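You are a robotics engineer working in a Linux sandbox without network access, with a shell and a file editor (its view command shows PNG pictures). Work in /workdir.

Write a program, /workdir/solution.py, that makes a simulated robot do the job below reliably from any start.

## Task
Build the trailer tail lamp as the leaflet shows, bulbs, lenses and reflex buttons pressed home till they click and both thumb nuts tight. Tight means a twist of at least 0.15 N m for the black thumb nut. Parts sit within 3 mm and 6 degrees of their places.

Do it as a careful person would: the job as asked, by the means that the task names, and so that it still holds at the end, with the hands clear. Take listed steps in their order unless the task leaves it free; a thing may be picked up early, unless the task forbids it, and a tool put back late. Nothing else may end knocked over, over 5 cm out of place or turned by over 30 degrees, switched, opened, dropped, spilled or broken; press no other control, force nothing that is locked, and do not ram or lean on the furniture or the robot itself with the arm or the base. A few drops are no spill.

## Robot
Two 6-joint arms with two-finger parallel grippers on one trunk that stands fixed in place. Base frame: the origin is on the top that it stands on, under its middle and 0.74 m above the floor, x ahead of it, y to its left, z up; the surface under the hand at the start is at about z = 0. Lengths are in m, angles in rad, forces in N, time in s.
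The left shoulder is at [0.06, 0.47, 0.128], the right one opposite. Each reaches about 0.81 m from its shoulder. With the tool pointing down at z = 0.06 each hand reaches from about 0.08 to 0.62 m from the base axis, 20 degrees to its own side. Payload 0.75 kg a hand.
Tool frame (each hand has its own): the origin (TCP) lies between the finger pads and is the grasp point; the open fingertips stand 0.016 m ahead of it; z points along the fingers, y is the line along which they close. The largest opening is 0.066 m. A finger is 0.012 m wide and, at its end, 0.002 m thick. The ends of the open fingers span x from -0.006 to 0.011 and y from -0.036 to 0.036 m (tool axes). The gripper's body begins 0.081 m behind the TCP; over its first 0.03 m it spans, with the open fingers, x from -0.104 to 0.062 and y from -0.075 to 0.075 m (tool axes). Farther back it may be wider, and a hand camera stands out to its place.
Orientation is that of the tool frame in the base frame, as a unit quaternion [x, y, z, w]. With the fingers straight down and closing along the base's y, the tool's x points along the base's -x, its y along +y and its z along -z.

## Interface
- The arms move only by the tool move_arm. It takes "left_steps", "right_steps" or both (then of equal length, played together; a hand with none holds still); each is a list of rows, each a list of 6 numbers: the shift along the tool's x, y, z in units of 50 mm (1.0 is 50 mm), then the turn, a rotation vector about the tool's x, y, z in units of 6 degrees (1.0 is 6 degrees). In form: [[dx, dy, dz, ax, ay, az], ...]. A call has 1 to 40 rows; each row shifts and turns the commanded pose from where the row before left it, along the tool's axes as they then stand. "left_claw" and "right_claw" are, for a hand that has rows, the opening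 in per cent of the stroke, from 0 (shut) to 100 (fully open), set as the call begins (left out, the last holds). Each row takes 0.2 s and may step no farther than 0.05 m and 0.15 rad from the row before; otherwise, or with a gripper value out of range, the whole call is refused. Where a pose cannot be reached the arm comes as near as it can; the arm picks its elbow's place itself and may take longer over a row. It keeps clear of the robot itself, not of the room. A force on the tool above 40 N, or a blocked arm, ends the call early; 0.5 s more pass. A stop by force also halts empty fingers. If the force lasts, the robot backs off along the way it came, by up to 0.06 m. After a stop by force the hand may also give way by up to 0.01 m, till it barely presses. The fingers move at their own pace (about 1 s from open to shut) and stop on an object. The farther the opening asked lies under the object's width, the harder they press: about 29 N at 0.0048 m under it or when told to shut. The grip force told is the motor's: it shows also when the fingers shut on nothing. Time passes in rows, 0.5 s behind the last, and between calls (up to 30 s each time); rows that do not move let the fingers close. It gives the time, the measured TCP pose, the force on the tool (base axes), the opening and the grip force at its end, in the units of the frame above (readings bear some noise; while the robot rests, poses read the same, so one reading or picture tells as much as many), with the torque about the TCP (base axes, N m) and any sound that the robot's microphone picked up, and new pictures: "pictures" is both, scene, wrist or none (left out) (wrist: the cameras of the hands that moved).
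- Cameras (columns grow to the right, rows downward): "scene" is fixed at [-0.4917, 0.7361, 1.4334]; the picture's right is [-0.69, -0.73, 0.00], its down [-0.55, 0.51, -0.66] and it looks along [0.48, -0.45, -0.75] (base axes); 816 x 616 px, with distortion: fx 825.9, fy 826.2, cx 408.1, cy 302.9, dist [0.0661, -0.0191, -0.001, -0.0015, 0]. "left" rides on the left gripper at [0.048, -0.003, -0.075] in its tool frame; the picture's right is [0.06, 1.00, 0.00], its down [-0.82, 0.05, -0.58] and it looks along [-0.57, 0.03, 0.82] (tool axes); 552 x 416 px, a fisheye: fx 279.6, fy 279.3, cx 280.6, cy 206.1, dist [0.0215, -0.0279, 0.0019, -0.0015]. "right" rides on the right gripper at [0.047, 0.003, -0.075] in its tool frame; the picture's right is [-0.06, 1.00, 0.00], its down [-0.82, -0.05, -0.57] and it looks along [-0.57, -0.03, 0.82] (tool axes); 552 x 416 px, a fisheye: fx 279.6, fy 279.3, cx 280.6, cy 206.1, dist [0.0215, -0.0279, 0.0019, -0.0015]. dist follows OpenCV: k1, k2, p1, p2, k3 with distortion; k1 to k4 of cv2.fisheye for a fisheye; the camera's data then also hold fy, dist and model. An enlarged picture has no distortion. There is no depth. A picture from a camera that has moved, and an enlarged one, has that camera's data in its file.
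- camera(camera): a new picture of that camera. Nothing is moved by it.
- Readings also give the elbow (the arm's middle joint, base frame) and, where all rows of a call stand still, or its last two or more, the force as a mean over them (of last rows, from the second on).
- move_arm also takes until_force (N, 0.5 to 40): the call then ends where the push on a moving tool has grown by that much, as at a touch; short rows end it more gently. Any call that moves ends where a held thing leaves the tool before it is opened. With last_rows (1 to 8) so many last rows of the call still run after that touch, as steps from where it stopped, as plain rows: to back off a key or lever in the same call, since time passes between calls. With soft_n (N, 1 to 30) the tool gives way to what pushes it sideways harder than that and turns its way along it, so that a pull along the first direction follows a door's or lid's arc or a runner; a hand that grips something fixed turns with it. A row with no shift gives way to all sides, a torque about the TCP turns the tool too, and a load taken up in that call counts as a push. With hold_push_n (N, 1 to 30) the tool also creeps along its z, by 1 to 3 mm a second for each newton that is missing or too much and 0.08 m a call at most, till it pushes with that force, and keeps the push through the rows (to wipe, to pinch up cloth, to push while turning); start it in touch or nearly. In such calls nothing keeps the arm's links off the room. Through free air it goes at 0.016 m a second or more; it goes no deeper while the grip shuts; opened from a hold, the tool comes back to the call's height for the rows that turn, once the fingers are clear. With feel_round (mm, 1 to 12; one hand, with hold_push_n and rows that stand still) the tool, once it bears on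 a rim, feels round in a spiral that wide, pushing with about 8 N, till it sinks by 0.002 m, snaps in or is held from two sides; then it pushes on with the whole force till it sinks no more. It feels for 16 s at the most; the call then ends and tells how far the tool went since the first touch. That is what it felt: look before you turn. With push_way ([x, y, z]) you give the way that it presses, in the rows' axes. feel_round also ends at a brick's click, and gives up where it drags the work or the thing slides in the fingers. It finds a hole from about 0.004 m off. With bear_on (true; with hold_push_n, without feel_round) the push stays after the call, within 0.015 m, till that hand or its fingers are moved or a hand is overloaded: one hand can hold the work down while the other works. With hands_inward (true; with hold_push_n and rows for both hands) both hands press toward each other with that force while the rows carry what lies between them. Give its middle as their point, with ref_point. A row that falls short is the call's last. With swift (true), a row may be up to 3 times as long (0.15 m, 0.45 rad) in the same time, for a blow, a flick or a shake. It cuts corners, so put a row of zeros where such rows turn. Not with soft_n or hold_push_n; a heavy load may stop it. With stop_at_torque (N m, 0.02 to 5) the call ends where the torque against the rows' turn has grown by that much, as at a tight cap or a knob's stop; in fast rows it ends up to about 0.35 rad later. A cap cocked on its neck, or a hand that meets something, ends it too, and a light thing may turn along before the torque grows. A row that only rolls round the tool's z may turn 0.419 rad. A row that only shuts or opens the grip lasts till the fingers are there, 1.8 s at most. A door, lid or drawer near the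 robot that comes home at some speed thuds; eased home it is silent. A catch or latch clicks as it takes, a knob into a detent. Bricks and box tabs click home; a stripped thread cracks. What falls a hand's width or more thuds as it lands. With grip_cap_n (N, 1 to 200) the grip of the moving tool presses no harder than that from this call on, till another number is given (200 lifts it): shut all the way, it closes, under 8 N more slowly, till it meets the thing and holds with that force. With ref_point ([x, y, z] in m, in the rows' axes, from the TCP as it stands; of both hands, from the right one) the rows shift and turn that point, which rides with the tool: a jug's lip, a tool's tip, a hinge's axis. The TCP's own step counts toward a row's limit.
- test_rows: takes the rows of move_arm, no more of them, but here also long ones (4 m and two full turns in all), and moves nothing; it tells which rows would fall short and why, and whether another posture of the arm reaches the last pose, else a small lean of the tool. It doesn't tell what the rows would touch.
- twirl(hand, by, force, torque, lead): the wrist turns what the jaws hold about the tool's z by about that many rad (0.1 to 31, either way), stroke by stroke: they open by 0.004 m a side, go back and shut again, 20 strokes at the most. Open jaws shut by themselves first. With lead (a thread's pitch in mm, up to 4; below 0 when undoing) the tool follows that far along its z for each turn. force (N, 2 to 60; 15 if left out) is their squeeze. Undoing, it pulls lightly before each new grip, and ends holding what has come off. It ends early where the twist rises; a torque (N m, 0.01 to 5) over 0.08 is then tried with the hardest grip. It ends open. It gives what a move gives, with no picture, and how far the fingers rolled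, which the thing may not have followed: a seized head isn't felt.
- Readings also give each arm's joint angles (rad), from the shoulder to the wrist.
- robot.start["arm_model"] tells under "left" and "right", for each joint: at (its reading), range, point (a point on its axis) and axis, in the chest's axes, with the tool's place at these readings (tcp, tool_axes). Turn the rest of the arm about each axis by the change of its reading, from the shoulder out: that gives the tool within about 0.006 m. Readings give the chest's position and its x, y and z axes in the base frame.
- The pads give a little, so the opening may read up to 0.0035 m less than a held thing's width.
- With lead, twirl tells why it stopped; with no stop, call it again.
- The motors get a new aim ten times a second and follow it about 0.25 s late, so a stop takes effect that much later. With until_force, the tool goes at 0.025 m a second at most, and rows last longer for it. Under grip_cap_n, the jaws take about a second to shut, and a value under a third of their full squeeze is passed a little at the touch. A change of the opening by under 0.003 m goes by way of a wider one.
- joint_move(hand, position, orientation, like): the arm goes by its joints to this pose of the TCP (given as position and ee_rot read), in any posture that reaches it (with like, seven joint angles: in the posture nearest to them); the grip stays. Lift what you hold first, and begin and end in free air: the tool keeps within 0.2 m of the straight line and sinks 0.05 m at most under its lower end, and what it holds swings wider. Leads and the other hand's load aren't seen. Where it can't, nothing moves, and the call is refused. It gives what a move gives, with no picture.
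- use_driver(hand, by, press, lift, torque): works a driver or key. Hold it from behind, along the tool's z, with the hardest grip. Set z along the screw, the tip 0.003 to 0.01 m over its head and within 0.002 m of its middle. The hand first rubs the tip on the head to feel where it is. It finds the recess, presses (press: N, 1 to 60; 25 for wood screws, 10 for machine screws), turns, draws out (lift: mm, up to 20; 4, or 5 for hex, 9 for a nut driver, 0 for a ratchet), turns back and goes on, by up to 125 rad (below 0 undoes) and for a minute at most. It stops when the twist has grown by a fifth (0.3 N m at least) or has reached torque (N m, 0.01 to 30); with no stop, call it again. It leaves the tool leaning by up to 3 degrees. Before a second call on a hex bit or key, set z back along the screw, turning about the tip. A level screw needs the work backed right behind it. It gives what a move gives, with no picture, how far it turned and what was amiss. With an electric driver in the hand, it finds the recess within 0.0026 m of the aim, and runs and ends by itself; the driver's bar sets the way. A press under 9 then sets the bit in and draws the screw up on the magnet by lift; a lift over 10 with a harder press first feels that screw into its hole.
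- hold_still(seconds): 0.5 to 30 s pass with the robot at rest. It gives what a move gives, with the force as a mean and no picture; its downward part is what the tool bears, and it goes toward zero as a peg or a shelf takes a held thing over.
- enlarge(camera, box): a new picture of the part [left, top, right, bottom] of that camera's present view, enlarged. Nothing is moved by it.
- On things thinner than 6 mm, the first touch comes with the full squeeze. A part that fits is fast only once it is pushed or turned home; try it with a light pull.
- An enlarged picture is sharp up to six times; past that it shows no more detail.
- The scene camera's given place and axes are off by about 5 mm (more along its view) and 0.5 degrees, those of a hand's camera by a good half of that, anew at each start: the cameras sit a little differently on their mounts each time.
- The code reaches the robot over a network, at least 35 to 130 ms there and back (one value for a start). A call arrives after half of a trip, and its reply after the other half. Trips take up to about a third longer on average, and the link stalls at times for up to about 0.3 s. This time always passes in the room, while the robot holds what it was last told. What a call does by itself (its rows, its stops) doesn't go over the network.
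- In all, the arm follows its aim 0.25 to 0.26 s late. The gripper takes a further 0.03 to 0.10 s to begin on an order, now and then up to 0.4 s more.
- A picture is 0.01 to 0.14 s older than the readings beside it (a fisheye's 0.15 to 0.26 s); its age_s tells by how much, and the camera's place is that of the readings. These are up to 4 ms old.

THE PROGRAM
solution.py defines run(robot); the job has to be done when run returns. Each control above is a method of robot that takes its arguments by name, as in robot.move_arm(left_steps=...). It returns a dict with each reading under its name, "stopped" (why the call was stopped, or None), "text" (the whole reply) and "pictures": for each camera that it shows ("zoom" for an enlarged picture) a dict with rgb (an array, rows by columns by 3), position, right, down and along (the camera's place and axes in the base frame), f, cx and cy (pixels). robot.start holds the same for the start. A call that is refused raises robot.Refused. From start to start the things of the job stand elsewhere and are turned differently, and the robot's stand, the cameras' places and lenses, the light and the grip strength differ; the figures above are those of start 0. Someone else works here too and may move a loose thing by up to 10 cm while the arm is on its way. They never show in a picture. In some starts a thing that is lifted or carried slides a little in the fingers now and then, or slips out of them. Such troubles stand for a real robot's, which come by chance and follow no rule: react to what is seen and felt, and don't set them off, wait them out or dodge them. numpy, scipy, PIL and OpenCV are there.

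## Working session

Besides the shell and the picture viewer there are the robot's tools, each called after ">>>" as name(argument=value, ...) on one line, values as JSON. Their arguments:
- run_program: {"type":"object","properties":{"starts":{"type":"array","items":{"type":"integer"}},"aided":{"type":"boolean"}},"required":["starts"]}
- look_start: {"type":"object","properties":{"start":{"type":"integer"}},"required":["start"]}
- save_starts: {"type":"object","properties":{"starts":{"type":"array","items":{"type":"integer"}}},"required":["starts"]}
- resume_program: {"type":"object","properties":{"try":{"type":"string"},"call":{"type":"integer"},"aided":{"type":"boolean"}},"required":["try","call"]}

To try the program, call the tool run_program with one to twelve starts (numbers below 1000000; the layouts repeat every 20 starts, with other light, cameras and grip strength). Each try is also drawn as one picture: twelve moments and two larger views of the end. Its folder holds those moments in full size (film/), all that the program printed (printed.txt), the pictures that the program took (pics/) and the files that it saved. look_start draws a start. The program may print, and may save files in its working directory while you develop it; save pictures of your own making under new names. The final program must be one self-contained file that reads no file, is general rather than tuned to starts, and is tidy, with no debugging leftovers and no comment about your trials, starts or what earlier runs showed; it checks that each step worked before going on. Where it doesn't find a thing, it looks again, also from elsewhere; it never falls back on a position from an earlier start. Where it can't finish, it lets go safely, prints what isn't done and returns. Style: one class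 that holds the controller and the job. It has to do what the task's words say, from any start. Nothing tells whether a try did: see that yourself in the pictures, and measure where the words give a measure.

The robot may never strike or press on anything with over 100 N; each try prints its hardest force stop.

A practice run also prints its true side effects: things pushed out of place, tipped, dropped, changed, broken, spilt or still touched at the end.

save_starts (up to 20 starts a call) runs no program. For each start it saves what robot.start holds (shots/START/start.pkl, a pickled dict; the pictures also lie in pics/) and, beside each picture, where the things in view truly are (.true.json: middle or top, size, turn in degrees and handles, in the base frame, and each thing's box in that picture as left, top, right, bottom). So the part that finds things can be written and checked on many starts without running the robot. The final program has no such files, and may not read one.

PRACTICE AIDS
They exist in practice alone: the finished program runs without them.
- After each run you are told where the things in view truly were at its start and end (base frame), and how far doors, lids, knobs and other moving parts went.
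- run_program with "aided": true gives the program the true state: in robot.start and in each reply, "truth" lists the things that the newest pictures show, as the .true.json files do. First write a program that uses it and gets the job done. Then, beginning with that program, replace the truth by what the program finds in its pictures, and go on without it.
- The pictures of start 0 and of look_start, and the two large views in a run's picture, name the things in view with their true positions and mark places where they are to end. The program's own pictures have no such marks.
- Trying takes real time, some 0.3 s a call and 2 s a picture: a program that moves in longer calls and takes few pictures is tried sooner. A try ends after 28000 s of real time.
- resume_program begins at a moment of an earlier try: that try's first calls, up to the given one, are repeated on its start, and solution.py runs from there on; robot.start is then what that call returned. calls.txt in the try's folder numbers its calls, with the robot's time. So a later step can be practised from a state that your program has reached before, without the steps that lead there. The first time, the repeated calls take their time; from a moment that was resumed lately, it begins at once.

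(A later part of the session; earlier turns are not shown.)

```bash
cd /workdir; cat src/65_plan.py src/70_job.py
```

```text
    # ------------------------------------------------------------------ planning

    @staticmethod
    def hand_points(gap):
        """Points on the hand in the tool frame, and the room that each wants below it."""
        fingers = np.array(FINGER[::-1], float)
        points = []
        for z in (16, 12, 7, 1, -6, -14, -22, -31, -40, -50, -62):
            x0, x1, y0, y1 = (np.interp(z, fingers[:, 0], column) for column in fingers.T[1:])
            points += itertools.product(np.linspace(x0, x1, 3), np.outer((1, -1), (y0 + 500 * gap, y1 + 500 * gap)).flat, [z])
        for x0, x1, half, z0, z1 in BODY:
            points += itertools.product((x0, x1), np.linspace(-half, half, half // 8 + 2), (z0, z1))
            points += itertools.product([(x0 + x1) / 2], np.linspace(-half, half, half // 8 + 2), [z1])
        points = np.array(points) / 1000.0
        return points, 0.0005 + 0.07 * (0.016 - points[:, 2])

    def is_clear(self, tool, relief, room):
        points = self.apply(tool, self.hand_points(OPEN)[0])
        return (points[:, 2] - room > self.height(relief, points)).all()

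    def gap_for(self, kind):
        return min(STEPS[kind].width + (0.009 if kind == "bulb" else 0.012), OPEN)

    def grips(self, kind):
        """Tool poses in a part's frame: a row for each slant and depth, a column for each bearing."""
        bearings = np.radians((90, 270) if kind == "bezel" else np.arange(0, 360, 10))
        spins = np.array([self.pose(self.turn(bearing * UP)) for bearing in bearings])
        slants, depths = np.array(list(itertools.product(np.radians(np.arange(-180, 180, 5)), (0.011, 0.0135)))).T
        rows = np.array([self.downward(STEPS[kind].hold * UP, 0.0, slant) @ self.pose(place=(-0.002, 0.0, -depth))
                         for slant, depth in zip(slants, depths)])
        return spins @ rows[:, None], (slants / 0.7) ** 2 + 4.0 * (depths > 0.012)

    def obstacles(self, things):
        """The relief widened by three margins, each with the cost of coming within it."""
        relief = self.relief(things)
        return [(self.widened(relief, margin), cost) for margin, cost in ((0.002, np.inf), (0.004, 3.0), (0.008, 1.0))]

    def options(self, arm, kind, tools, obstacles, steepest=1.0):
        """For each row of tool poses: the cost of the best one, and that pose."""
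        lean = np.arccos(np.clip(-tools[..., 2, 2], -1.0, 1.0))
        costs = np.full(lean.shape, np.inf)
        some = (lean < steepest) & (np.abs(tools[..., 2, 1]) < 0.5)
        wrist = tools[some][:, :3, 3] - 0.2 * tools[some][:, :3, 2] - self.shoulder(arm)
        stretch = np.linalg.norm(wrist + max(0.03, STEPS[kind].entry - STEPS[kind].home + 0.01) * UP, axis=1)
        radius = np.hypot(wrist[:, 0], wrist[:, 1])
        heading, roll = self.bearing(tools[some], self.shoulder(arm))
        slope = np.arcsin(self.unit(wrist)[:, 2]) - np.arccos(np.minimum(np.linalg.norm(wrist, axis=1) / 0.606, 1.0))
        forearm = np.c_[np.cos(slope) * np.cos(heading), np.cos(slope) * np.sin(heading), np.sin(slope)]
        pitch = np.arccos(np.clip((forearm * tools[some][:, :3, 2]).sum(axis=1), -1.0, 1.0))
        cost = ((lean[some] / (0.45 * steepest)) ** 2 + (tools[some][:, 2, 1] / 0.2) ** 2 + (roll / 1.3) ** 2
                + (np.maximum(stretch - 0.56, 0.0) / 0.016) ** 2 + (np.maximum(0.3 - radius, 0.0) / 0.05) ** 2)
        cost[(stretch > 0.592) | (radius < 0.14) | (np.abs(roll) > 2.6) | (pitch < 0.5) | (pitch > 1.85)] = np.inf
        costs[some] = cost
        some = np.isfinite(costs)
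        points, room = self.hand_points(self.gap_for(kind))
        points = points @ tools[some][:, :3, :3].transpose(0, 2, 1) + tools[some][:, None, :3, 3]
        costs[some] += np.max([np.where((points[..., 2] - room < self.height(relief, points)).any(axis=1), cost, 0.0)
                               for relief, cost in obstacles], axis=0)
        return costs.min(axis=1), tools[np.arange(len(tools)), costs.argmin(axis=1)]

    def best_move(self, kind, start, end, before, after, steepest=1.0):
        """The cheapest way for one arm to take a part from one pose to another."""
        grips, slanting = self.grips(kind)
        best = Record(cost=np.inf)
        for arm in self.arms:
            putting, puts = self.options(arm, kind, end @ grips, after, steepest)
            rows = np.isfinite(putting)
            picking, picks = self.options(arm, kind, start @ grips[rows], before)
            costs = picking + (putting + slanting)[rows]
            for row in np.argsort(costs)[:6]:
                if costs[row] < best.cost and all(self.solve(arm, tool) is not None for tool in (picks[row], puts[rows][row])):
                    best = Record(cost=costs[row], arm=arm, pick=picks[row], put=puts[rows][row], end=end, slot=None)
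        return best

    def seat(self, slot):
        """The pose in which a part is home in its slot, a (kind, name)."""
        step = STEPS[slot[0]]
        return self.housing.pose @ self.pose(place=(*step.places[slot[1]], step.home))

    def others(self, thing, slot=None):
        """All things but this one and those that its slot holds already."""
        return [other for other in self.things if other is not thing and not (
            slot and other.slot and STEPS[other.kind].places[other.slot[1]] == STEPS[slot[0]].places[slot[1]])]

    def direct_move(self, thing, slot):
        move = self.best_move(thing.kind, thing.pose, self.seat(slot), self.obstacles(self.others(thing)),
                              self.obstacles(self.others(thing, slot)), 0.42)
        move.thing, move.slot = thing, slot
        return move

    def free_spots(self, thing):
        """Places on the table that are level and clear enough to set a part down on."""
        relief, radius = self.relief(self.others(thing)), self.shapes[thing.kind].section[:, 0].max()
        level = (self.widened(relief, radius + 0.016) + self.widened(-relief, radius + 0.016) < 0.001) & (relief < 0.012)
        spots = self.grid(relief)
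        x, y, _ = np.moveaxis(spots - self.stand(self.arms[0])[:3, 3], -1, 0)
        good = level & (x > 0.13) & (np.hypot(x, y) > 0.16) & (np.abs(y) < 0.4) & (spots[..., 0] < BOARD[1])
        chosen = []
        for spot in spots[::4, ::4][good[::4, ::4]]:
            if not chosen or np.linalg.norm(np.array(chosen) - spot, axis=1).min() > 0.028:
                chosen.append(spot)
        return chosen

    def resting_poses(self, thing, upright):
        """Poses in which a part can be set down: on its foot, or else on its side."""
        if upright:
            return [self.pose(place=spot) for spot in self.free_spots(thing)]
        shape, poses = self.shapes[thing.kind], []
        for spot, bearing in itertools.product(self.free_spots(thing)[::4], np.radians(np.arange(0, 360, 45))):
            rotation = self.turn(bearing * UP) @ self.turn((0.0, np.pi / 2, 0.0))
            poses.append(self.pose(rotation, spot + shape.section[:, 0].max() * UP - rotation @ shape.middle))
        return poses

    def relay_move(self, thing, slot):
        """A move to a place on the table from which the part is better taken to its slot."""
        kind, obstacles = thing.kind, self.obstacles(self.others(thing))
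        grips, slanting = self.grips(kind)
        fitting = self.obstacles(self.others(thing, slot))
        picking = [self.options(arm, kind, thing.pose @ grips, obstacles)[0] + slanting for arm in self.arms]
        seating = [self.options(arm, kind, self.seat(slot) @ grips, fitting, 0.42)[0] + slanting for arm in self.arms]
        halfway = [np.where(np.abs(np.arccos(-grips[:, 0, 2, 2]) - 0.75) < 0.1, slanting, np.inf)] * 2

        def cheapest(costs, pose):
            best = np.inf
            for arm, cost in zip(self.arms, costs):
                rows = np.argsort(cost)[:10]
                rows = rows[np.isfinite(cost[rows])]
                if len(rows):
                    best = min(best, (self.options(arm, kind, pose @ grips[rows], obstacles)[0] + cost[rows]).min())
            return best

        for upright in (True, False):
            ranked = []
            for pose in self.resting_poses(thing, upright):
                there = cheapest(picking, pose)
                if np.isfinite(there):
                    onward = cheapest(seating if upright else halfway, pose)
                    if upright and thing.pose[2, 2] < 0.98:
                        onward = min(onward, 20.0 + 10.0 * np.linalg.norm(pose[:2, 3]))
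                    ranked.append((there + onward + 3.0 * np.linalg.norm(pose[:2, 3]), pose))
            for cost, pose in sorted(ranked, key=lambda entry: entry[0])[:5]:
                move = self.best_move(kind, thing.pose, pose, obstacles, obstacles)
                if np.isfinite(cost + move.cost):
                    move.cost, move.thing = cost + 5.0, thing
                    return move
        return Record(cost=np.inf)

    def plan(self, thing, slot):
        """The next move for a part: straight to its slot, or to the table for a better grip."""
        move = self.direct_move(thing, slot)
        if move.cost > 10.0 and thing.kind != "bezel":
            move = min(move, self.relay_move(thing, slot), key=lambda move: move.cost)
        return move if np.isfinite(move.cost) else None

    # ------------------------------------------------------------------ getting to know the work

    def find_housing(self, arm):
        """Ties the arm to the work frame by a first good picture of the housing."""
        places = [(0.27, 0.03), (0.35, 0.05), (0.2, 0.1), (0.27, 0.2), (0.42, 0.15)]
        places = [(x, y * self.side(arm), 0.21) for x, y in places]
        if self.other(arm).sightings:
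            places.insert(0, self.apply(np.linalg.inv(self.stand(self.other(arm))), (0.0, 0.0, 0.19)))
        self.park(self.other(arm))
        for place in places:
            arm.base = np.eye(4)
            self.calibrate(arm)
            self.swing(arm, [self.reachable(arm, self.downward(place, 0.0), 0.575)], OPEN)
            view = self.look(arm)
            score, housing = self.spot_housing(view)
            if score > 0.25:
                arm.base = np.linalg.inv(housing)
                view.camera = arm.base @ view.camera
                self.calibrate(arm)
                if self.sight_housing(view):
                    return view
        raise RuntimeError("the housing is not to be seen")

    def tour(self, arm, shift=(0.0, 0.0, 0.0)):
        """Yields whole pictures of the arm's half of the table."""
        side = self.side(arm)
        for x, y, z, yaw in SURVEY:
            tool = self.reachable(arm, self.downward(np.add((x, y * side, z), shift), np.radians(yaw) * side), 0.575)
            if self.solve(arm, tool) is not None:
                self.travel(arm, tool, OPEN)
                yield self.look(arm)

    def get_bearings(self):
        """Calibrates each arm against the housing while it surveys the table, and takes stock."""
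        views = []
        for arm in self.arms:
            self.sync(arm)
        for arm in self.arms:
            views.append(self.find_housing(arm))
            sighted = False
            for view in self.tour(arm):
                self.sight_housing(view)
                views.append(view)
                if not sighted and abs(view.camera[1, 3]) > 0.15:
                    sighted = self.sight_fingers(self.look(arm, self.apply(self.tool_at(arm), 0.005 * UP), 0.043))
        for view in views:
            view.camera = self.tool_at(view.arm, view.q) @ self.mount_of(view.arm)
        self.fit(self.leaflet, views, (0.015, 0.01, 0.005, 0.003, 0.002), self.prior((0.01, 0.01, 0.001), (1e-4, 1e-4, 0.04)))
        self.take_stock(views)
        self.search()

    def missing(self):
        """The sorts of which fewer are known than the lamp needs."""
        known = [(thing.kind, thing.colour) for thing in self.things]
        return [sort for sort, count in {**SORTS, ("bezel", None): 1}.items() if known.count(sort) < count]

    def take_stock(self, views, thorough=False):
        """Adds what these views show; while a part is missing, doubtful places get a closer look."""
        if ("bezel", None) in self.missing():
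            self.things += filter(None, [self.find_bezel(views)])
        clutter = self.relief(self.things, 0.0) if thorough else self.clutter(self.things)
        for guess in self.find_parts(views, clutter)[:8 if thorough else 4]:
            sorts, point = [sort for sort in self.missing() if sort in SORTS], self.middle_of(guess)
            if sorts and not any(self.covers(thing, point) for thing in self.things):
                thing = self.inspect(self.nearest_arm(point), point, sorts, 0.014)
                if thing and not any(self.covers(other, self.middle_of(thing)) for other in self.things):
                    self.things.append(thing)

    def nearest_arm(self, point):
        return min(self.arms, key=lambda arm: np.linalg.norm(point - self.shoulder(arm)))

    def outlooks(self, arm, point, back, turns):
        """For each turn from the arm's heading that is clear: a pose from which to look at a point."""
        way, relief, found = point - self.shoulder(arm), self.widened(self.relief(self.things), 0.02), {}
        for turn in turns:
            yaw = np.arctan2(way[1], way[0]) + turn
            place = (point[0] - back * np.cos(yaw), point[1] - back * np.sin(yaw), TRAVEL)
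            tool = self.reachable(arm, self.downward(place, yaw), 0.575)
            if self.is_clear(tool, relief, 0.02) and self.solve(arm, tool) is not None:
                found[turn] = tool
        return found

    def views_of(self, arm, point, radius):
        """Two pictures of a point from different sides; enlarged ones if a radius is given."""
        tools = {}
        for back in (0.06, 0.09, 0.03, 0.12):
            if len(tools) < 2:
                tools = {**self.outlooks(arm, point, back, np.arange(-2.1, 2.2, 0.7)), **tools}
        turns = min(itertools.combinations(sorted(tools), 2), default=tools,
                    key=lambda pair: 3 * abs(pair[1] - pair[0] - 1.4) + abs(sum(pair)))
        views = []
        for turn in turns:
            self.travel(arm, tools[turn], OPEN)
            views.append(self.look(arm, point, radius) if radius else self.look(arm))
        return views

    def inspect(self, arm, point, sorts, spread):
        """The part of one of these sorts that a close look shows near a point, or None."""
        views = self.views_of(arm, point, 0.045)
        thing = self.identify(point, views, sorts, spread, 8) if views else None
        return thing if thing and thing.score > 0.58 else None

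    def measure(self, arm, thing):
        """Measures a loose part anew from close by. Tells whether it is still there."""
        if thing.kind == "bezel":
            views = self.views_of(arm, thing.pose[:3, 3], None)
            self.fit(thing, views, (0.004, 0.002, 0.001, 0.001), self.prior([0.004] * 3, [0.03] * 3))
            return thing.score > 0.5
        found = self.inspect(arm, self.middle_of(thing), [(thing.kind, thing.colour)], 0.012)
        if found:
            thing.pose = found.pose
        return bool(found)

    def forget(self, thing):
        """Strikes a thing that is no longer where it was from the list."""
        self.things = [other for other in self.things if other is not thing]
        self.whereabouts[thing.kind, thing.colour] = self.middle_of(thing)

    def search(self):
        """Looks for missing parts: round the places where they were last, then all over the table."""
        while self.whereabouts:
            sort, point = self.whereabouts.popitem()
            if sort in self.missing():
                point, views = point * (1, 1, 0), []
                arm = self.nearest_arm(point)
                for back, turns in ((0.09, (-1.2, 0.0, 1.2)), (0.0, (0.6, -0.6)), (-0.06, (0.0,))):
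                    for tool in self.outlooks(arm, point, back, turns).values():
                        self.travel(arm, self.shifted(tool, 0.025 * UP), OPEN)
                        views.append(self.look(arm))
                if views:
                    self.take_stock(views)
        for thorough, shift in ((False, (-0.03, 0.0, 0.01)), (True, (0.0, 0.03, 0.015)), (True, (-0.05, -0.03, 0.02))):
            if self.missing():
                self.take_stock([view for arm in self.arms for view in self.tour(arm, shift)], thorough)

    def vantages(self, arm, tool):
        """Poses near one over the housing, first those from which it is best measured past the hand."""
        view = Record(**{**vars(arm.lens), "opening": self.opening(arm),
                         "camera": self.tool_at(arm) @ self.mount_of(arm)})
        self.mask_fingers(view)
        self.blank_out(view, filter(None, [arm.held]))
        free, ranked = view.free, []
        seated = [thing for thing in self.things if thing.slot]
        relief = self.widened(self.relief([thing for thing in self.things if thing is not arm.held]), 0.02)
        for x, y in itertools.product((-0.09, -0.05, -0.01, 0.03), (-0.06, 0.0, 0.06)):
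            shift = tool[:3, :3] @ (x, y, 0.0) * (1, 1, 0) + (TRAVEL - tool[2, 3]) * UP
            vantage = self.reachable(arm, self.shifted(tool, shift))
            if not self.is_clear(vantage, relief, 0.015) or self.solve(arm, vantage) is None:
                continue
            view.camera, view.free = vantage @ self.mount_of(arm), free
            self.blank_out(view, seated)
            outline = self.outline_of("housing", self.housing.pose, view.camera[:3, 3])
            seen = self.sample(view.free, self.project(view, outline.points)[None])[0] > 0.99
            points, normals = outline.points[seen], np.cross(outline.tangents[seen], UP)
            slopes = np.c_[normals[:, :2], np.cross(points - tool[:3, 3], normals)[:, 2] / 0.1]
            slopes *= 0.18 / np.linalg.norm(points - view.camera[:3, 3], axis=1, keepdims=True)
            blur = np.trace(np.linalg.inv(slopes.T @ slopes + 0.1 * np.eye(3)))
            ranked.append((blur + 2.0 * np.linalg.norm((vantage - tool)[:2, 3]), vantage))
        return [vantage for _, vantage in sorted(ranked, key=lambda entry: entry[0])]

    def sight_lamp(self, arm, tool):
        """Measures where the housing stands, from near a pose over it; the housing is loose."""
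        for attempt, vantage in enumerate(self.vantages(arm, tool)[:4]):
            self.travel(arm, self.shifted(vantage, 0.02 * attempt * UP))
            view = self.look(arm)
            self.blank_out(view, filter(None, [arm.held]))
            first = self.housing.pose if attempt < 2 else self.spot_housing(view)[1]
            self.blank_out(view, [thing for thing in self.things if attempt < 2])
            level = self.pose(self.turn(np.arctan2(first[1, 0], first[0, 0]) * UP), first[:3, 3] * (1, 1, 0))
            reaches = (0.012, 0.008) * (attempt > 0) + (0.005, 0.003, 0.002, 0.001, 0.001)
            housing = self.fit(Record(kind="housing", pose=level), [view], reaches,
                               self.prior((0.005, 0.005, 0.0005), (0.001, 0.001, 0.04)))
            if housing.score > 0.6:
                for thing in self.things:
                    if thing.slot:
                        thing.pose = housing.pose @ np.linalg.inv(self.housing.pose) @ thing.pose
                self.housing = housing
                return
        raise RuntimeError("the housing is not to be seen")
```

```bash
cd /workdir; cat src/50_parts.py src/60_world.py
```

```text
    # ------------------------------------------------------------------ the round parts

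    @staticmethod
    def circle(radius, height, count):
        angles = (np.arange(count) + 0.5) * 2 * np.pi / count
        return np.c_[radius * np.cos(angles), radius * np.sin(angles), np.full(count, height)]

    def make_shape(self, kind):
        section = np.array([corner[:2] for corner in SECTIONS[kind]]) / 1000.0
        faces = np.roll(section, -1, axis=0) - section
        solid = np.zeros((600, 300), np.uint8)
        cv2.fillPoly(solid, [np.round(section * 1e4).astype(np.int32) + (0, 50)], 1)
        rings = [corner + share * face for corner, face in zip(section, faces)
                 for share in np.arange(0.0, 1.0, 0.006 / max(face[1], 0.006))]
        return Record(
            section=section, faces=faces, normals=self.unit(faces[:, ::-1] * (1, -1)), outlines={},
            paints=[corner[2] for corner in SECTIONS[kind]], solid=cv2.erode(solid, np.ones((5, 5))),
            middle=UP * section[:, 1].max() / 2, points=np.vstack([self.circle(*ring, 20) for ring in rings]))

    def trace(self, shape, eye):
        """The outline and the painted faces of a shape that show from an eye in its xz plane."""
        def shown(points):
            way = points[:, None] + np.arange(0.001, 0.05, 0.001)[:, None] * self.unit(eye - points)[:, None]
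            rows = np.clip(way[..., 2] * 1e4 + 50, 0, 599).astype(int)
            columns = np.clip(np.hypot(way[..., 0], way[..., 1]) * 1e4, 0, 299).astype(int)
            return ~shape.solid[rows, columns].any(axis=1)

        def facing(face, ring):
            out = self.unit(ring * (1, 1, 0)) * shape.normals[face, 0] + UP * shape.normals[face, 1]
            return (out * self.unit(eye - ring)).sum(axis=1)

        lines, spots, paints = [], [], []
        for k, (corner, face) in enumerate(zip(shape.section, shape.faces)):
            if corner[0] > 0:
                ring = self.circle(*corner, 2 * int(6 + 800 * corner[0]))
                before, after = facing(k - 1, ring) > 0, facing(k, ring) > 0
                drawn = (before ^ after) | (before & (shape.paints[k] != shape.paints[k - 1]))
                lines.append(np.hstack([ring, self.unit(np.cross(UP, ring))])[drawn])
            if face[1] > 0.002:
                slope = shape.normals[k, 1] / shape.normals[k, 0]
                cosine = (corner[0] - slope * (eye[2] - corner[1])) / eye[0]
                for sine in np.sqrt(max(1 - cosine ** 2, 0.0)) * np.array([1, -1]) * (abs(cosine) < 0.97):
                    if sine:
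                        ends = np.array([corner, corner + face]) @ [[cosine, sine, 0], [0, 0, 1]]
                        points = np.linspace(*ends, int(face[1] / 0.0025) + 3)[1:-1]
                        lines.append(np.hstack(np.broadcast_arrays(points, self.unit(ends[1] - ends[0]))))
            for share in (0.35, 0.65):
                radius, height = corner + share * face
                ring = self.circle(radius, height, int(3e5 * radius * np.linalg.norm(face)) + 1)
                spots.append(ring[facing(k, ring) > 0.35])
                paints += [shape.paints[k]] * len(spots[-1])
        lines, spots = np.vstack(lines), np.vstack(spots)
        lines, clear = lines[shown(lines[:, :3])], shown(spots)
        return Record(points=lines[:, :3], tangents=lines[:, 3:], spots=spots[clear], paints=np.array(paints)[clear])

    def outline_of(self, kind, pose, eye):
        """What shows of a thing from a place, in the work frame."""
        shape = self.shapes[kind]
        if kind not in SECTIONS:
            points, tangents, contrasts = shape.outline((eye - pose[:3, 3]) @ pose[:3, :3])
            return Record(points=self.apply(pose, points), tangents=tangents @ pose[:3, :3].T, contrasts=contrasts)
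        x, y, z = (eye - pose[:3, 3]) @ pose[:3, :3] - shape.middle
        key = min(max(round(np.arctan2(np.hypot(x, y), z) / 0.035), 1), 89), round(np.log(x * x + y * y + z * z) * 2)
        if key not in shape.outlines:
            way = np.array([np.sin(0.035 * key[0]), 0.0, np.cos(0.035 * key[0])])
            shape.outlines[key] = self.trace(shape, shape.middle + np.exp(key[1] / 4) * way)
        traced, rotation = shape.outlines[key], (pose[:3, :3] @ self.turn(np.arctan2(y, x) * UP)).T
        return Record(points=traced.points @ rotation + pose[:3, 3], tangents=traced.tangents @ rotation,
                      spots=traced.spots @ rotation + pose[:3, 3], paints=traced.paints, contrasts=None)

    def middle_of(self, thing):
        return self.apply(thing.pose, self.shapes[thing.kind].middle)

    def twin(self, thing, shift):
        return Record(kind=thing.kind, colour=thing.colour, pose=self.shifted(thing.pose, shift))

    @staticmethod
    def tints(colours):
        """How far each colour is red, orange, white and black, from 0 to 1."""
        red, green, blue = np.moveaxis(colours + 6.0, -1, 0)

        def over(value, low, high):
            return np.clip((value - low) / (high - low), 0.0, 1.0)
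        spread = np.maximum(np.abs(red - blue), np.abs(red - green)) / green
        redness = over(red / green, 1.35, 1.7)
        yellowness = over((green - blue) / (np.abs(red - blue) + 1.0), 0.15, 0.3)
        return {"red": redness * (1 - yellowness),
                "orange": over(red / blue, 2.0, 2.6) * over(red / green, 1.2, 1.35) * yellowness,
                "white": over(green, 105, 135) * over(spread, 0.26, 0.16) * over(green / red, 1.17, 1.1),
                "black": over(green, 85, 65) * over(spread, 0.33, 0.2) * over(green / red, 1.3, 1.2)}

    @staticmethod
    def prior(shifts, turns, axes=np.eye(3)):
        """The inverse covariance of a pose that is unsure by so much along and about these axes."""
        both = np.kron(np.eye(2), axes)
        return both @ np.diag(np.r_[shifts, turns] ** -2.0) @ both.T

    def fit(self, thing, views, widths, prior):
        """Moves a part till its outline lies on the edges in these views, and scores it.

        The widths (m) say how far to look in each round. The prior is the inverse covariance of the
        shift of its middle and of its turn. Each view may slip a little against the others.
        """
        shape, first = self.shapes[thing.kind], None
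        count = 6 + 2 * len(views)
        stiffness, moved = np.eye(count) / (0.0005 if len(views) > 1 else 1e-6) ** 2, np.zeros(count)
        stiffness[:6, :6] = prior
        for width in widths:
            middle, rows = self.middle_of(thing), []
            for number, view in enumerate(views):
                eye, slip = view.camera[:3, 3], moved[6 + 2 * number:8 + 2 * number]
                sideways = np.linalg.svd((middle - eye)[None])[2][1:] if first is None else first[number].sideways
                scale = view.focus[0] / np.linalg.norm(middle - eye)
                outline = self.outline_of(thing.kind, self.shifted(thing.pose, slip @ sideways), eye)
                reach = max(width * scale, 2.0)
                profiles = self.profiles(view, outline.points, outline.tangents, reach)
                valid = self.sample(view.free, profiles.lines) > 0.99
                response = self.response(profiles, outline.contrasts)
                slopes = np.zeros((len(valid), count))
                slopes[:, :6] = self.pixel_slopes(view, outline.points, profiles, middle)
                slopes[:, 6 + 2 * number:8 + 2 * number] = slopes[:, :3] @ sideways.T
                rows.append(Record(peaks=self.peaks(profiles, response, valid), slopes=slopes, reach=reach,
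                                   seen=valid[:, valid.shape[1] // 2], sideways=sideways, outline=outline,
                                   across=profiles.across))
            first, step = first or rows, np.zeros(count)
            for narrowing in (0.6, 0.4, 0.3):
                normal, pull = stiffness.copy(), -stiffness @ moved
                for row in rows:
                    edges, row.beliefs = self.match(*row.peaks, row.slopes @ step, narrowing * row.reach)
                    weights = row.beliefs * row.seen / (1.5 * narrowing * row.reach) ** 2
                    normal += row.slopes.T @ (weights[:, None] * row.slopes)
                    pull += row.slopes.T @ (weights * edges)
                step = np.linalg.solve(normal, pull)
            moved += step
            rotation = self.turn(step[3:6]) @ thing.pose[:3, :3]
            thing.pose = self.pose(rotation, middle + step[:3] - rotation @ shape.middle)
        thing.edges = np.mean([self.edge_share(row, step) for row in rows])
        thing.paint = self.paint_share(thing, views, [row.outline for row in rows]) if thing.kind in SECTIONS else 1.0
        thing.score = thing.edges * min(1.0, 0.3 + thing.paint)
        return thing

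    @staticmethod
    def edge_share(row, step):
        """The share of an outline that lies on edges, counting every direction of it alike."""
        offsets, strengths = row.peaks
        close = np.exp(-0.5 * ((offsets - (row.slopes @ step)[:, None]) / (0.4 * row.reach)) ** 2)
        found = (close * strengths ** 2 / (strengths ** 2 + 5.0 ** 2)).max(axis=1)
        angles = np.arctan2(*row.across.T)
        weights = row.seen * np.cos(angles - np.arange(8)[:, None] * np.pi / 8) ** 12
        shares = (weights @ found + 0.5 * found @ row.seen / max(row.seen.sum(), 1)) / (weights.sum(axis=1) + 0.5)
        return np.sort(shares)[:5].mean() * min(1.0, row.seen.sum() / min(0.4 * len(found), 60))

    def paint_share(self, thing, views, outlines):
        """The share of a part's faces that has the right colour; a mirror has none of its own."""
        shares = []
        for view, outline in zip(views, outlines):
            pixels = self.project(view, outline.spots)[:, None]
            tints, free = self.tints(self.sample(view.image, pixels)[:, 0]), self.sample(view.free, pixels)[:, 0] > 0.99
            if thing.kind == "bowl":
                shares += list(1 - sum(tints.values())[free & (outline.paints != "rim")] / 2)
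                continue
            for paint, colour in (("tint", thing.colour), ("black", "black")):
                shares += list(tints[colour][free & (outline.paints == paint)])
        return np.mean(shares) if shares else 0.0

    def edge_fields(self, view, point):
        """The edges round a point, by their direction, in a square picture of a pixel for each mm."""
        way = point - view.camera[:3, 3]
        axes = np.linalg.svd(way[None])[2][1:]
        steps = (np.arange(240) - 119.0) * 0.0005
        pixels = self.project(view, point + steps[:, None, None] * axes[0] + steps[:, None] * axes[1])
        scale = view.focus[0] / np.linalg.norm(way) / 2000
        image = cv2.GaussianBlur(view.image, (0, 0), 0.4 * scale) if scale > 1.5 else view.image
        tones = 25 * np.sqrt(self.sample(image, pixels) + 16)
        free = cv2.erode((self.sample(view.free, pixels) > 0.99).astype(np.float32), np.ones((5, 5)))
        down, right = (cv2.Sobel(tones, -1, k, 1 - k) / 8 for k in (0, 1))
        twice = ((down + 1j * right) ** 2).sum(axis=2) / min(scale, 1.0)
        strength = np.abs(twice) / (np.abs(twice) + 14.0) * free
        fields = np.stack([strength * (0.5 + 0.5 * np.cos(np.angle(twice) - k * np.pi / 4)) ** 2
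                           for k in range(8)], axis=2).astype(np.float32)
        fields = cv2.GaussianBlur(cv2.dilate(fields, np.ones((3, 3))), (0, 0), 1.5)[1::2, 1::2]
        fields += 0.3 * (1 - free[1::2, 1::2, None])
        return Record(fields=fields, axes=axes * 1000, eye=view.camera[:3, 3], way=way)

    def guesses(self, kind, point, patches, spread, levels, count):
        """The poses of a part near a point whose outlines meet the most edges, the upright one first."""
        shape, steps = self.shapes[kind], np.arange(-spread, spread + 0.001, 0.002)
        shifts = np.array(list(itertools.product(steps, steps, levels)))
        offsets = [np.round(shifts @ patch.axes.T).astype(int) @ (960, 8) for patch in patches]
        found = []
        for tilt in np.radians(np.arange(0, 181, 15)):
            for bearing in np.linspace(0, 2 * np.pi, int(24 * np.sin(tilt)) + 1, endpoint=False):
                rotation = self.turn(tilt * np.array([np.cos(bearing), np.sin(bearing), 0.0]))
                middle = np.r_[point[:2], -((shape.points - shape.middle) @ rotation[2]).min()]
                pose, scores = self.pose(rotation, middle - rotation @ shape.middle), 0.0
                for patch, offset in zip(patches, offsets):
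                    outline = self.outline_of(kind, self.shifted(pose, np.mean(levels) * UP), patch.eye)
                    rays = outline.points - patch.eye
                    flat = (rays * (patch.way @ patch.way / (rays @ patch.way))[:, None]
                            - np.mean(levels) * UP) @ patch.axes.T
                    across = (outline.tangents @ patch.axes.T) @ (1j, -1)
                    cells = (np.round(flat).astype(int) + 59) @ (960, 8)
                    cells += np.round(np.angle(across) * 8 / np.pi).astype(int) % 8
                    scores = scores + patch.fields.take(cells[:, None] + offset, mode="clip").mean(axis=0)
                found.append((scores.max() + 9 * (tilt == 0), self.shifted(pose, shifts[scores.argmax()])))
        return [pose for _, pose in sorted(found, key=lambda guess: -guess[0])[:count]]

    def identify(self, point, views, sorts, spread, count):
        """The best fit near a point among parts of these sorts, each a (kind, colour)."""
        ground = self.height(self.relief([]), point + np.vstack([self.circle(r, 0.0, 12) for r in (0.008, 0.022)]))
        levels = np.arange(ground.min(), min(ground.max(), 0.05) + 0.001, 0.0045)
        levels = levels if len(levels) else np.zeros(1)
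        point = np.r_[point[:2], levels.mean() + 0.014]
        patches = [self.edge_fields(view, point) for view in views]
        prior, fits = self.prior((0.008, 0.008, 0.003), [0.25] * 3), []
        for kind, colour in sorts:
            for pose in self.guesses(kind, point, patches, spread, levels, count):
                thing = Record(kind=kind, colour=colour, pose=pose, slot=None)
                fits.append(self.fit(thing, views, WIDTHS, prior))
        return max(fits, key=lambda thing: thing.score)

    # ------------------------------------------------------------------ maps of the table

    @staticmethod
    def block(x0, x1, y0, y1, top, foot=0.0):
        return np.array(list(itertools.product((x0, x1), (y0, y1), (foot, top))))

    def drum(self, x, y, radius, top, foot=0.0):
        return np.vstack([self.circle(radius, z, 20) for z in (foot, top)]) + (x, y, 0.0)

    def solids(self, thing):
        """A thing as a few clouds of points, each standing for its convex hull."""
        if thing.kind == "housing":
            clouds = [self.block(x0, x1, -half, half, top) for x0, x1, half, top in (APRON, BLOCK)]
            clouds += [self.drum(*place, *size) for place in SOCKETS.values()
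                       for size in ((0.021, 0.039), (0.0103, 0.048))]
            clouds += [self.drum(*place, 0.003, 0.055) for place in STUDS.values()]
            clouds += [self.drum(*place, 0.0101, 0.024) for place in SEATS.values()]
        elif thing.kind == "bezel":
            clouds = [self.drum(0.0, y, 0.030, 0.004) for y in (-0.072, 0.0, 0.072)]
            clouds += [self.block(-0.0125, 0.0125, y, y + 0.038, 0.004) for y in np.arange(-0.133, 0.1, 0.038)]
        else:
            clouds = [self.shapes[thing.kind].points]
        return [self.apply(thing.pose, cloud) for cloud in clouds]

    def relief(self, things, board=BOARD[3]):
        """A map of the heights of the table with its fixtures and these things."""
        clouds = [self.drum(*cup, 0.021) for cup in CUPS]
        clouds += [self.block(-0.147, -0.103, y - 0.005, y + 0.005, 0.021) for y in (-0.036, 0.036)]
        clouds += [self.apply(self.stand(self.arms[0]), self.drum(*drum)) for drum in TRUNK]
        clouds += [self.drum(*self.shoulder(arm)[:2] - (0.06, 0.0), 0.11, 0.15) for arm in self.arms]
        clouds += [cloud for thing in [self.housing] + things for cloud in self.solids(thing)]
        layers = [(board, self.block(BOARD[0], BOARD[1], -BOARD[2], BOARD[2], 0.0))]
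        for cloud in clouds:
            levels = np.arange(cloud[:, 2].max(), cloud[:, 2].min(), -0.006)[:9]
            layers += [(level, cloud[cloud[:, 2] > level - 0.0061]) for level in levels]
        relief = np.zeros(CELLS, np.float32)
        for level, cloud in sorted(layers, key=lambda layer: layer[0]):
            hull = cv2.convexHull(np.round((cloud[:, :2] - CORNER) / CELL).astype(np.int32)[:, ::-1].copy())
            cv2.fillConvexPoly(relief, hull, float(level))
        x, y, _ = np.moveaxis(self.apply(np.linalg.inv(self.leaflet.pose), self.grid(0.0)), -1, 0)
        return np.maximum(relief, np.clip(x / LEAFLET[2], 0.0, 0.27) * (np.abs(y) < LEAFLET[1] + 0.004), dtype="f")

    @staticmethod
    def grid(height):
        x, y = (corner + CELL * np.arange(count) for corner, count in zip(CORNER, CELLS))
        return np.stack(np.broadcast_arrays(x[:, None], y, height), -1)

    @staticmethod
    def height(relief, points):
        cells = np.clip(np.round((points[..., :2] - CORNER) / CELL).astype(int), 0, np.subtract(CELLS, 1))
        return relief[cells[..., 0], cells[..., 1]]

    @staticmethod
    def widened(relief, margin):
        size = 2 * round(margin / CELL) + 1
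        return cv2.dilate(relief, cv2.getStructuringElement(cv2.MORPH_ELLIPSE, (size, size)))

    def clutter(self, things):
        """A map of the heights of all that is known to show edges: things, lettering, the board's rim."""
        board = (self.height(self.relief([]), self.grid(0.0)) > 0.005).astype(np.float32)
        plain = self.relief(things, 0.0)
        rim = (self.widened(board, 0.002) + self.widened(-board, 0.002)) * 0.011
        x, y, _ = np.moveaxis(self.grid(0.0), -1, 0)
        lettering = 0.011 * (x > -0.188) * (x < -0.168) * (np.abs(y) < 0.05)
        return self.widened(np.maximum(np.maximum(plain, rim), lettering, dtype="f"), 0.002)

    def chart(self, views, clutter):
        """Maps of how red, orange, white, black and rich in edges the table is, beside the clutter."""
        level, sums, total = 0.022, 0.0, 1e-9
        grid = self.grid(level)
        for view in views:
            eye, hidden = view.camera[:3, 3], np.zeros(CELLS, bool)
            for z in np.r_[0.002:0.06:0.004, 0.06:eye[2] - 0.02:0.012]:
                scale = (eye[2] - z) / (eye[2] - level)
                shift = (eye[:2] - CORNER) / CELL * (1 - scale)
                warp = np.array([(scale, 0.0, shift[1]), (0.0, scale, shift[0])])
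                hidden |= cv2.warpAffine(clutter, warp, CELLS[::-1], flags=cv2.WARP_INVERSE_MAP) > z
            tones = 25 * np.sqrt(view.image + 16)
            slope = np.sqrt(sum(cv2.Sobel(tones, -1, k, 1 - k) ** 2 for k in (0, 1)).sum(axis=2)) / 8
            layers = np.dstack(list(self.tints(view.image).values()) + [np.clip(slope / 6 - 0.7, 0, 1)])
            pixels = self.project(view, grid)
            free = self.sample(cv2.erode(view.free, np.ones((5, 5))), pixels) > 0.99
            weight = free * ((eye[2] - level) / np.linalg.norm(grid - eye, axis=2)) ** 8 * np.where(hidden, 0.0, 1.0)
            sums = sums + weight[..., None] * self.sample(cv2.GaussianBlur(layers, (0, 0), 0.8), pixels)
            total = total + weight + 0.2 * free * hidden * ((eye[2] - level) / np.linalg.norm(grid - eye, axis=2)) ** 8
        maps = (sums / (total[..., None] + 0.005)).astype(np.float32)
        return dict(zip(("red", "orange", "white", "black", "edges"), np.moveaxis(maps, -1, 0)))

    def best_views(self, views, point, count):
        """The views that show the surroundings of a point best."""
        def worth(view):
            ring = np.vstack([self.circle(0.02, z, 8) for z in (-0.01, 0.015)]) + point
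            way = view.camera[:3, 3] - point
            return self.sample(view.free, self.project(view, ring)[None]).mean() ** 3 * way[2] / (way @ way) ** 1.5
        ranked = sorted(views, key=worth, reverse=True)
        return [view for view in ranked[:count] if worth(view) >= 0.2 * worth(ranked[0])]

    def find_parts(self, views, clutter):
        """Adds the round parts that these views plainly show, and returns the doubtful places."""
        maps, leads, doubtful = self.chart(views, clutter), [], []
        for name, plan in maps.items():
            plan = maps[name] = cv2.GaussianBlur(plan, (0, 0), 4.5 if name == "edges" else 3.0)
            tops = (plan == self.widened(plan, 0.016)) & (plan > (0.35 if name == "edges" else 0.2))
            tops &= self.within_reach(self.grid(0.0))
            leads += zip(plan[tops] + (name != "edges"), self.grid(0.02)[tops])
        for _, point in sorted(leads, key=lambda lead: -lead[0])[:40]:
            if any(self.covers(thing, point) for thing in self.things) or any(
                    np.linalg.norm(point - other) < 0.008 for other, _ in doubtful):
                continue
            near = point + np.vstack([self.circle(radius, 0.0, 8) for radius in (0.005, 0.018)])
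            likely = [(kind, colour) for kind, colour in SORTS
                      if colour is None or self.height(maps[colour], near).max() > 0.04]
            thing = self.identify(point, self.best_views(views, point, 3), likely, 0.014, 4)
            if thing.score < 0.5:
                doubtful.append((point, thing))
            elif not any(self.covers(other, self.middle_of(thing)) for other in self.things):
                self.things.append(thing)
        return sorted((thing for _, thing in doubtful), key=lambda thing: -thing.score)

    def within_reach(self, points):
        """Whether these points lie on the part of the table that the arms can work on."""
        x, y, _ = np.moveaxis(self.apply(np.linalg.inv(self.stand(self.arms[0])), points), -1, 0)
        distance = np.hypot(x - 0.06, np.abs(y) - 0.47)
        return (x > 0.06) & (np.abs(y) < 0.58) & (points[..., 0] < 0.32) & (distance > 0.15) & (distance < 0.68)

    def covers(self, thing, point):
        return thing.kind in SECTIONS and (np.linalg.norm((point - self.middle_of(thing))[:2])
                                           < self.shapes[thing.kind].section[:, 0].max() + 0.009)

    def find_bezel(self, views):
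        """The bezel, wherever these views show it, or None."""
        clutter = self.clutter([thing for thing in self.things if thing.slot and thing.kind == "lens"])
        edges, best = self.chart(views, clutter)["edges"], (0.0, None)
        points = self.bezel_outline(UP)[0]
        for yaw in np.radians(np.arange(-90, 90, 3)):
            rotation, template = self.turn(yaw * UP), np.zeros((141, 141), np.float32)
            template[tuple((np.round(points @ rotation.T / CELL).astype(int)[:, :2] + 70).T)] = 1.0
            scores = cv2.filter2D(edges, -1, template - cv2.GaussianBlur(template, (0, 0), 3.0))
            _, score, _, (column, row) = cv2.minMaxLoc(scores)
            if score > best[0]:
                best = score, self.pose(rotation, self.grid(0.0)[row, column])
        if best[1] is None:
            return None
        views = self.best_views(views, best[1][:3, 3], 4)
        prior = self.prior([0.01] * 3, [0.1] * 3)
        fits = [self.fit(Record(kind="bezel", colour=None, slot=None, pose=self.shifted(best[1], z * UP)),
                         views, (0.006, 0.004, 0.003, 0.002, 0.001, 0.001), prior) for z in (0.009, 0.021, 0.037)]
        thing = max(fits, key=lambda fit: fit.score)
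        return thing if thing.score > 0.5 else None
```

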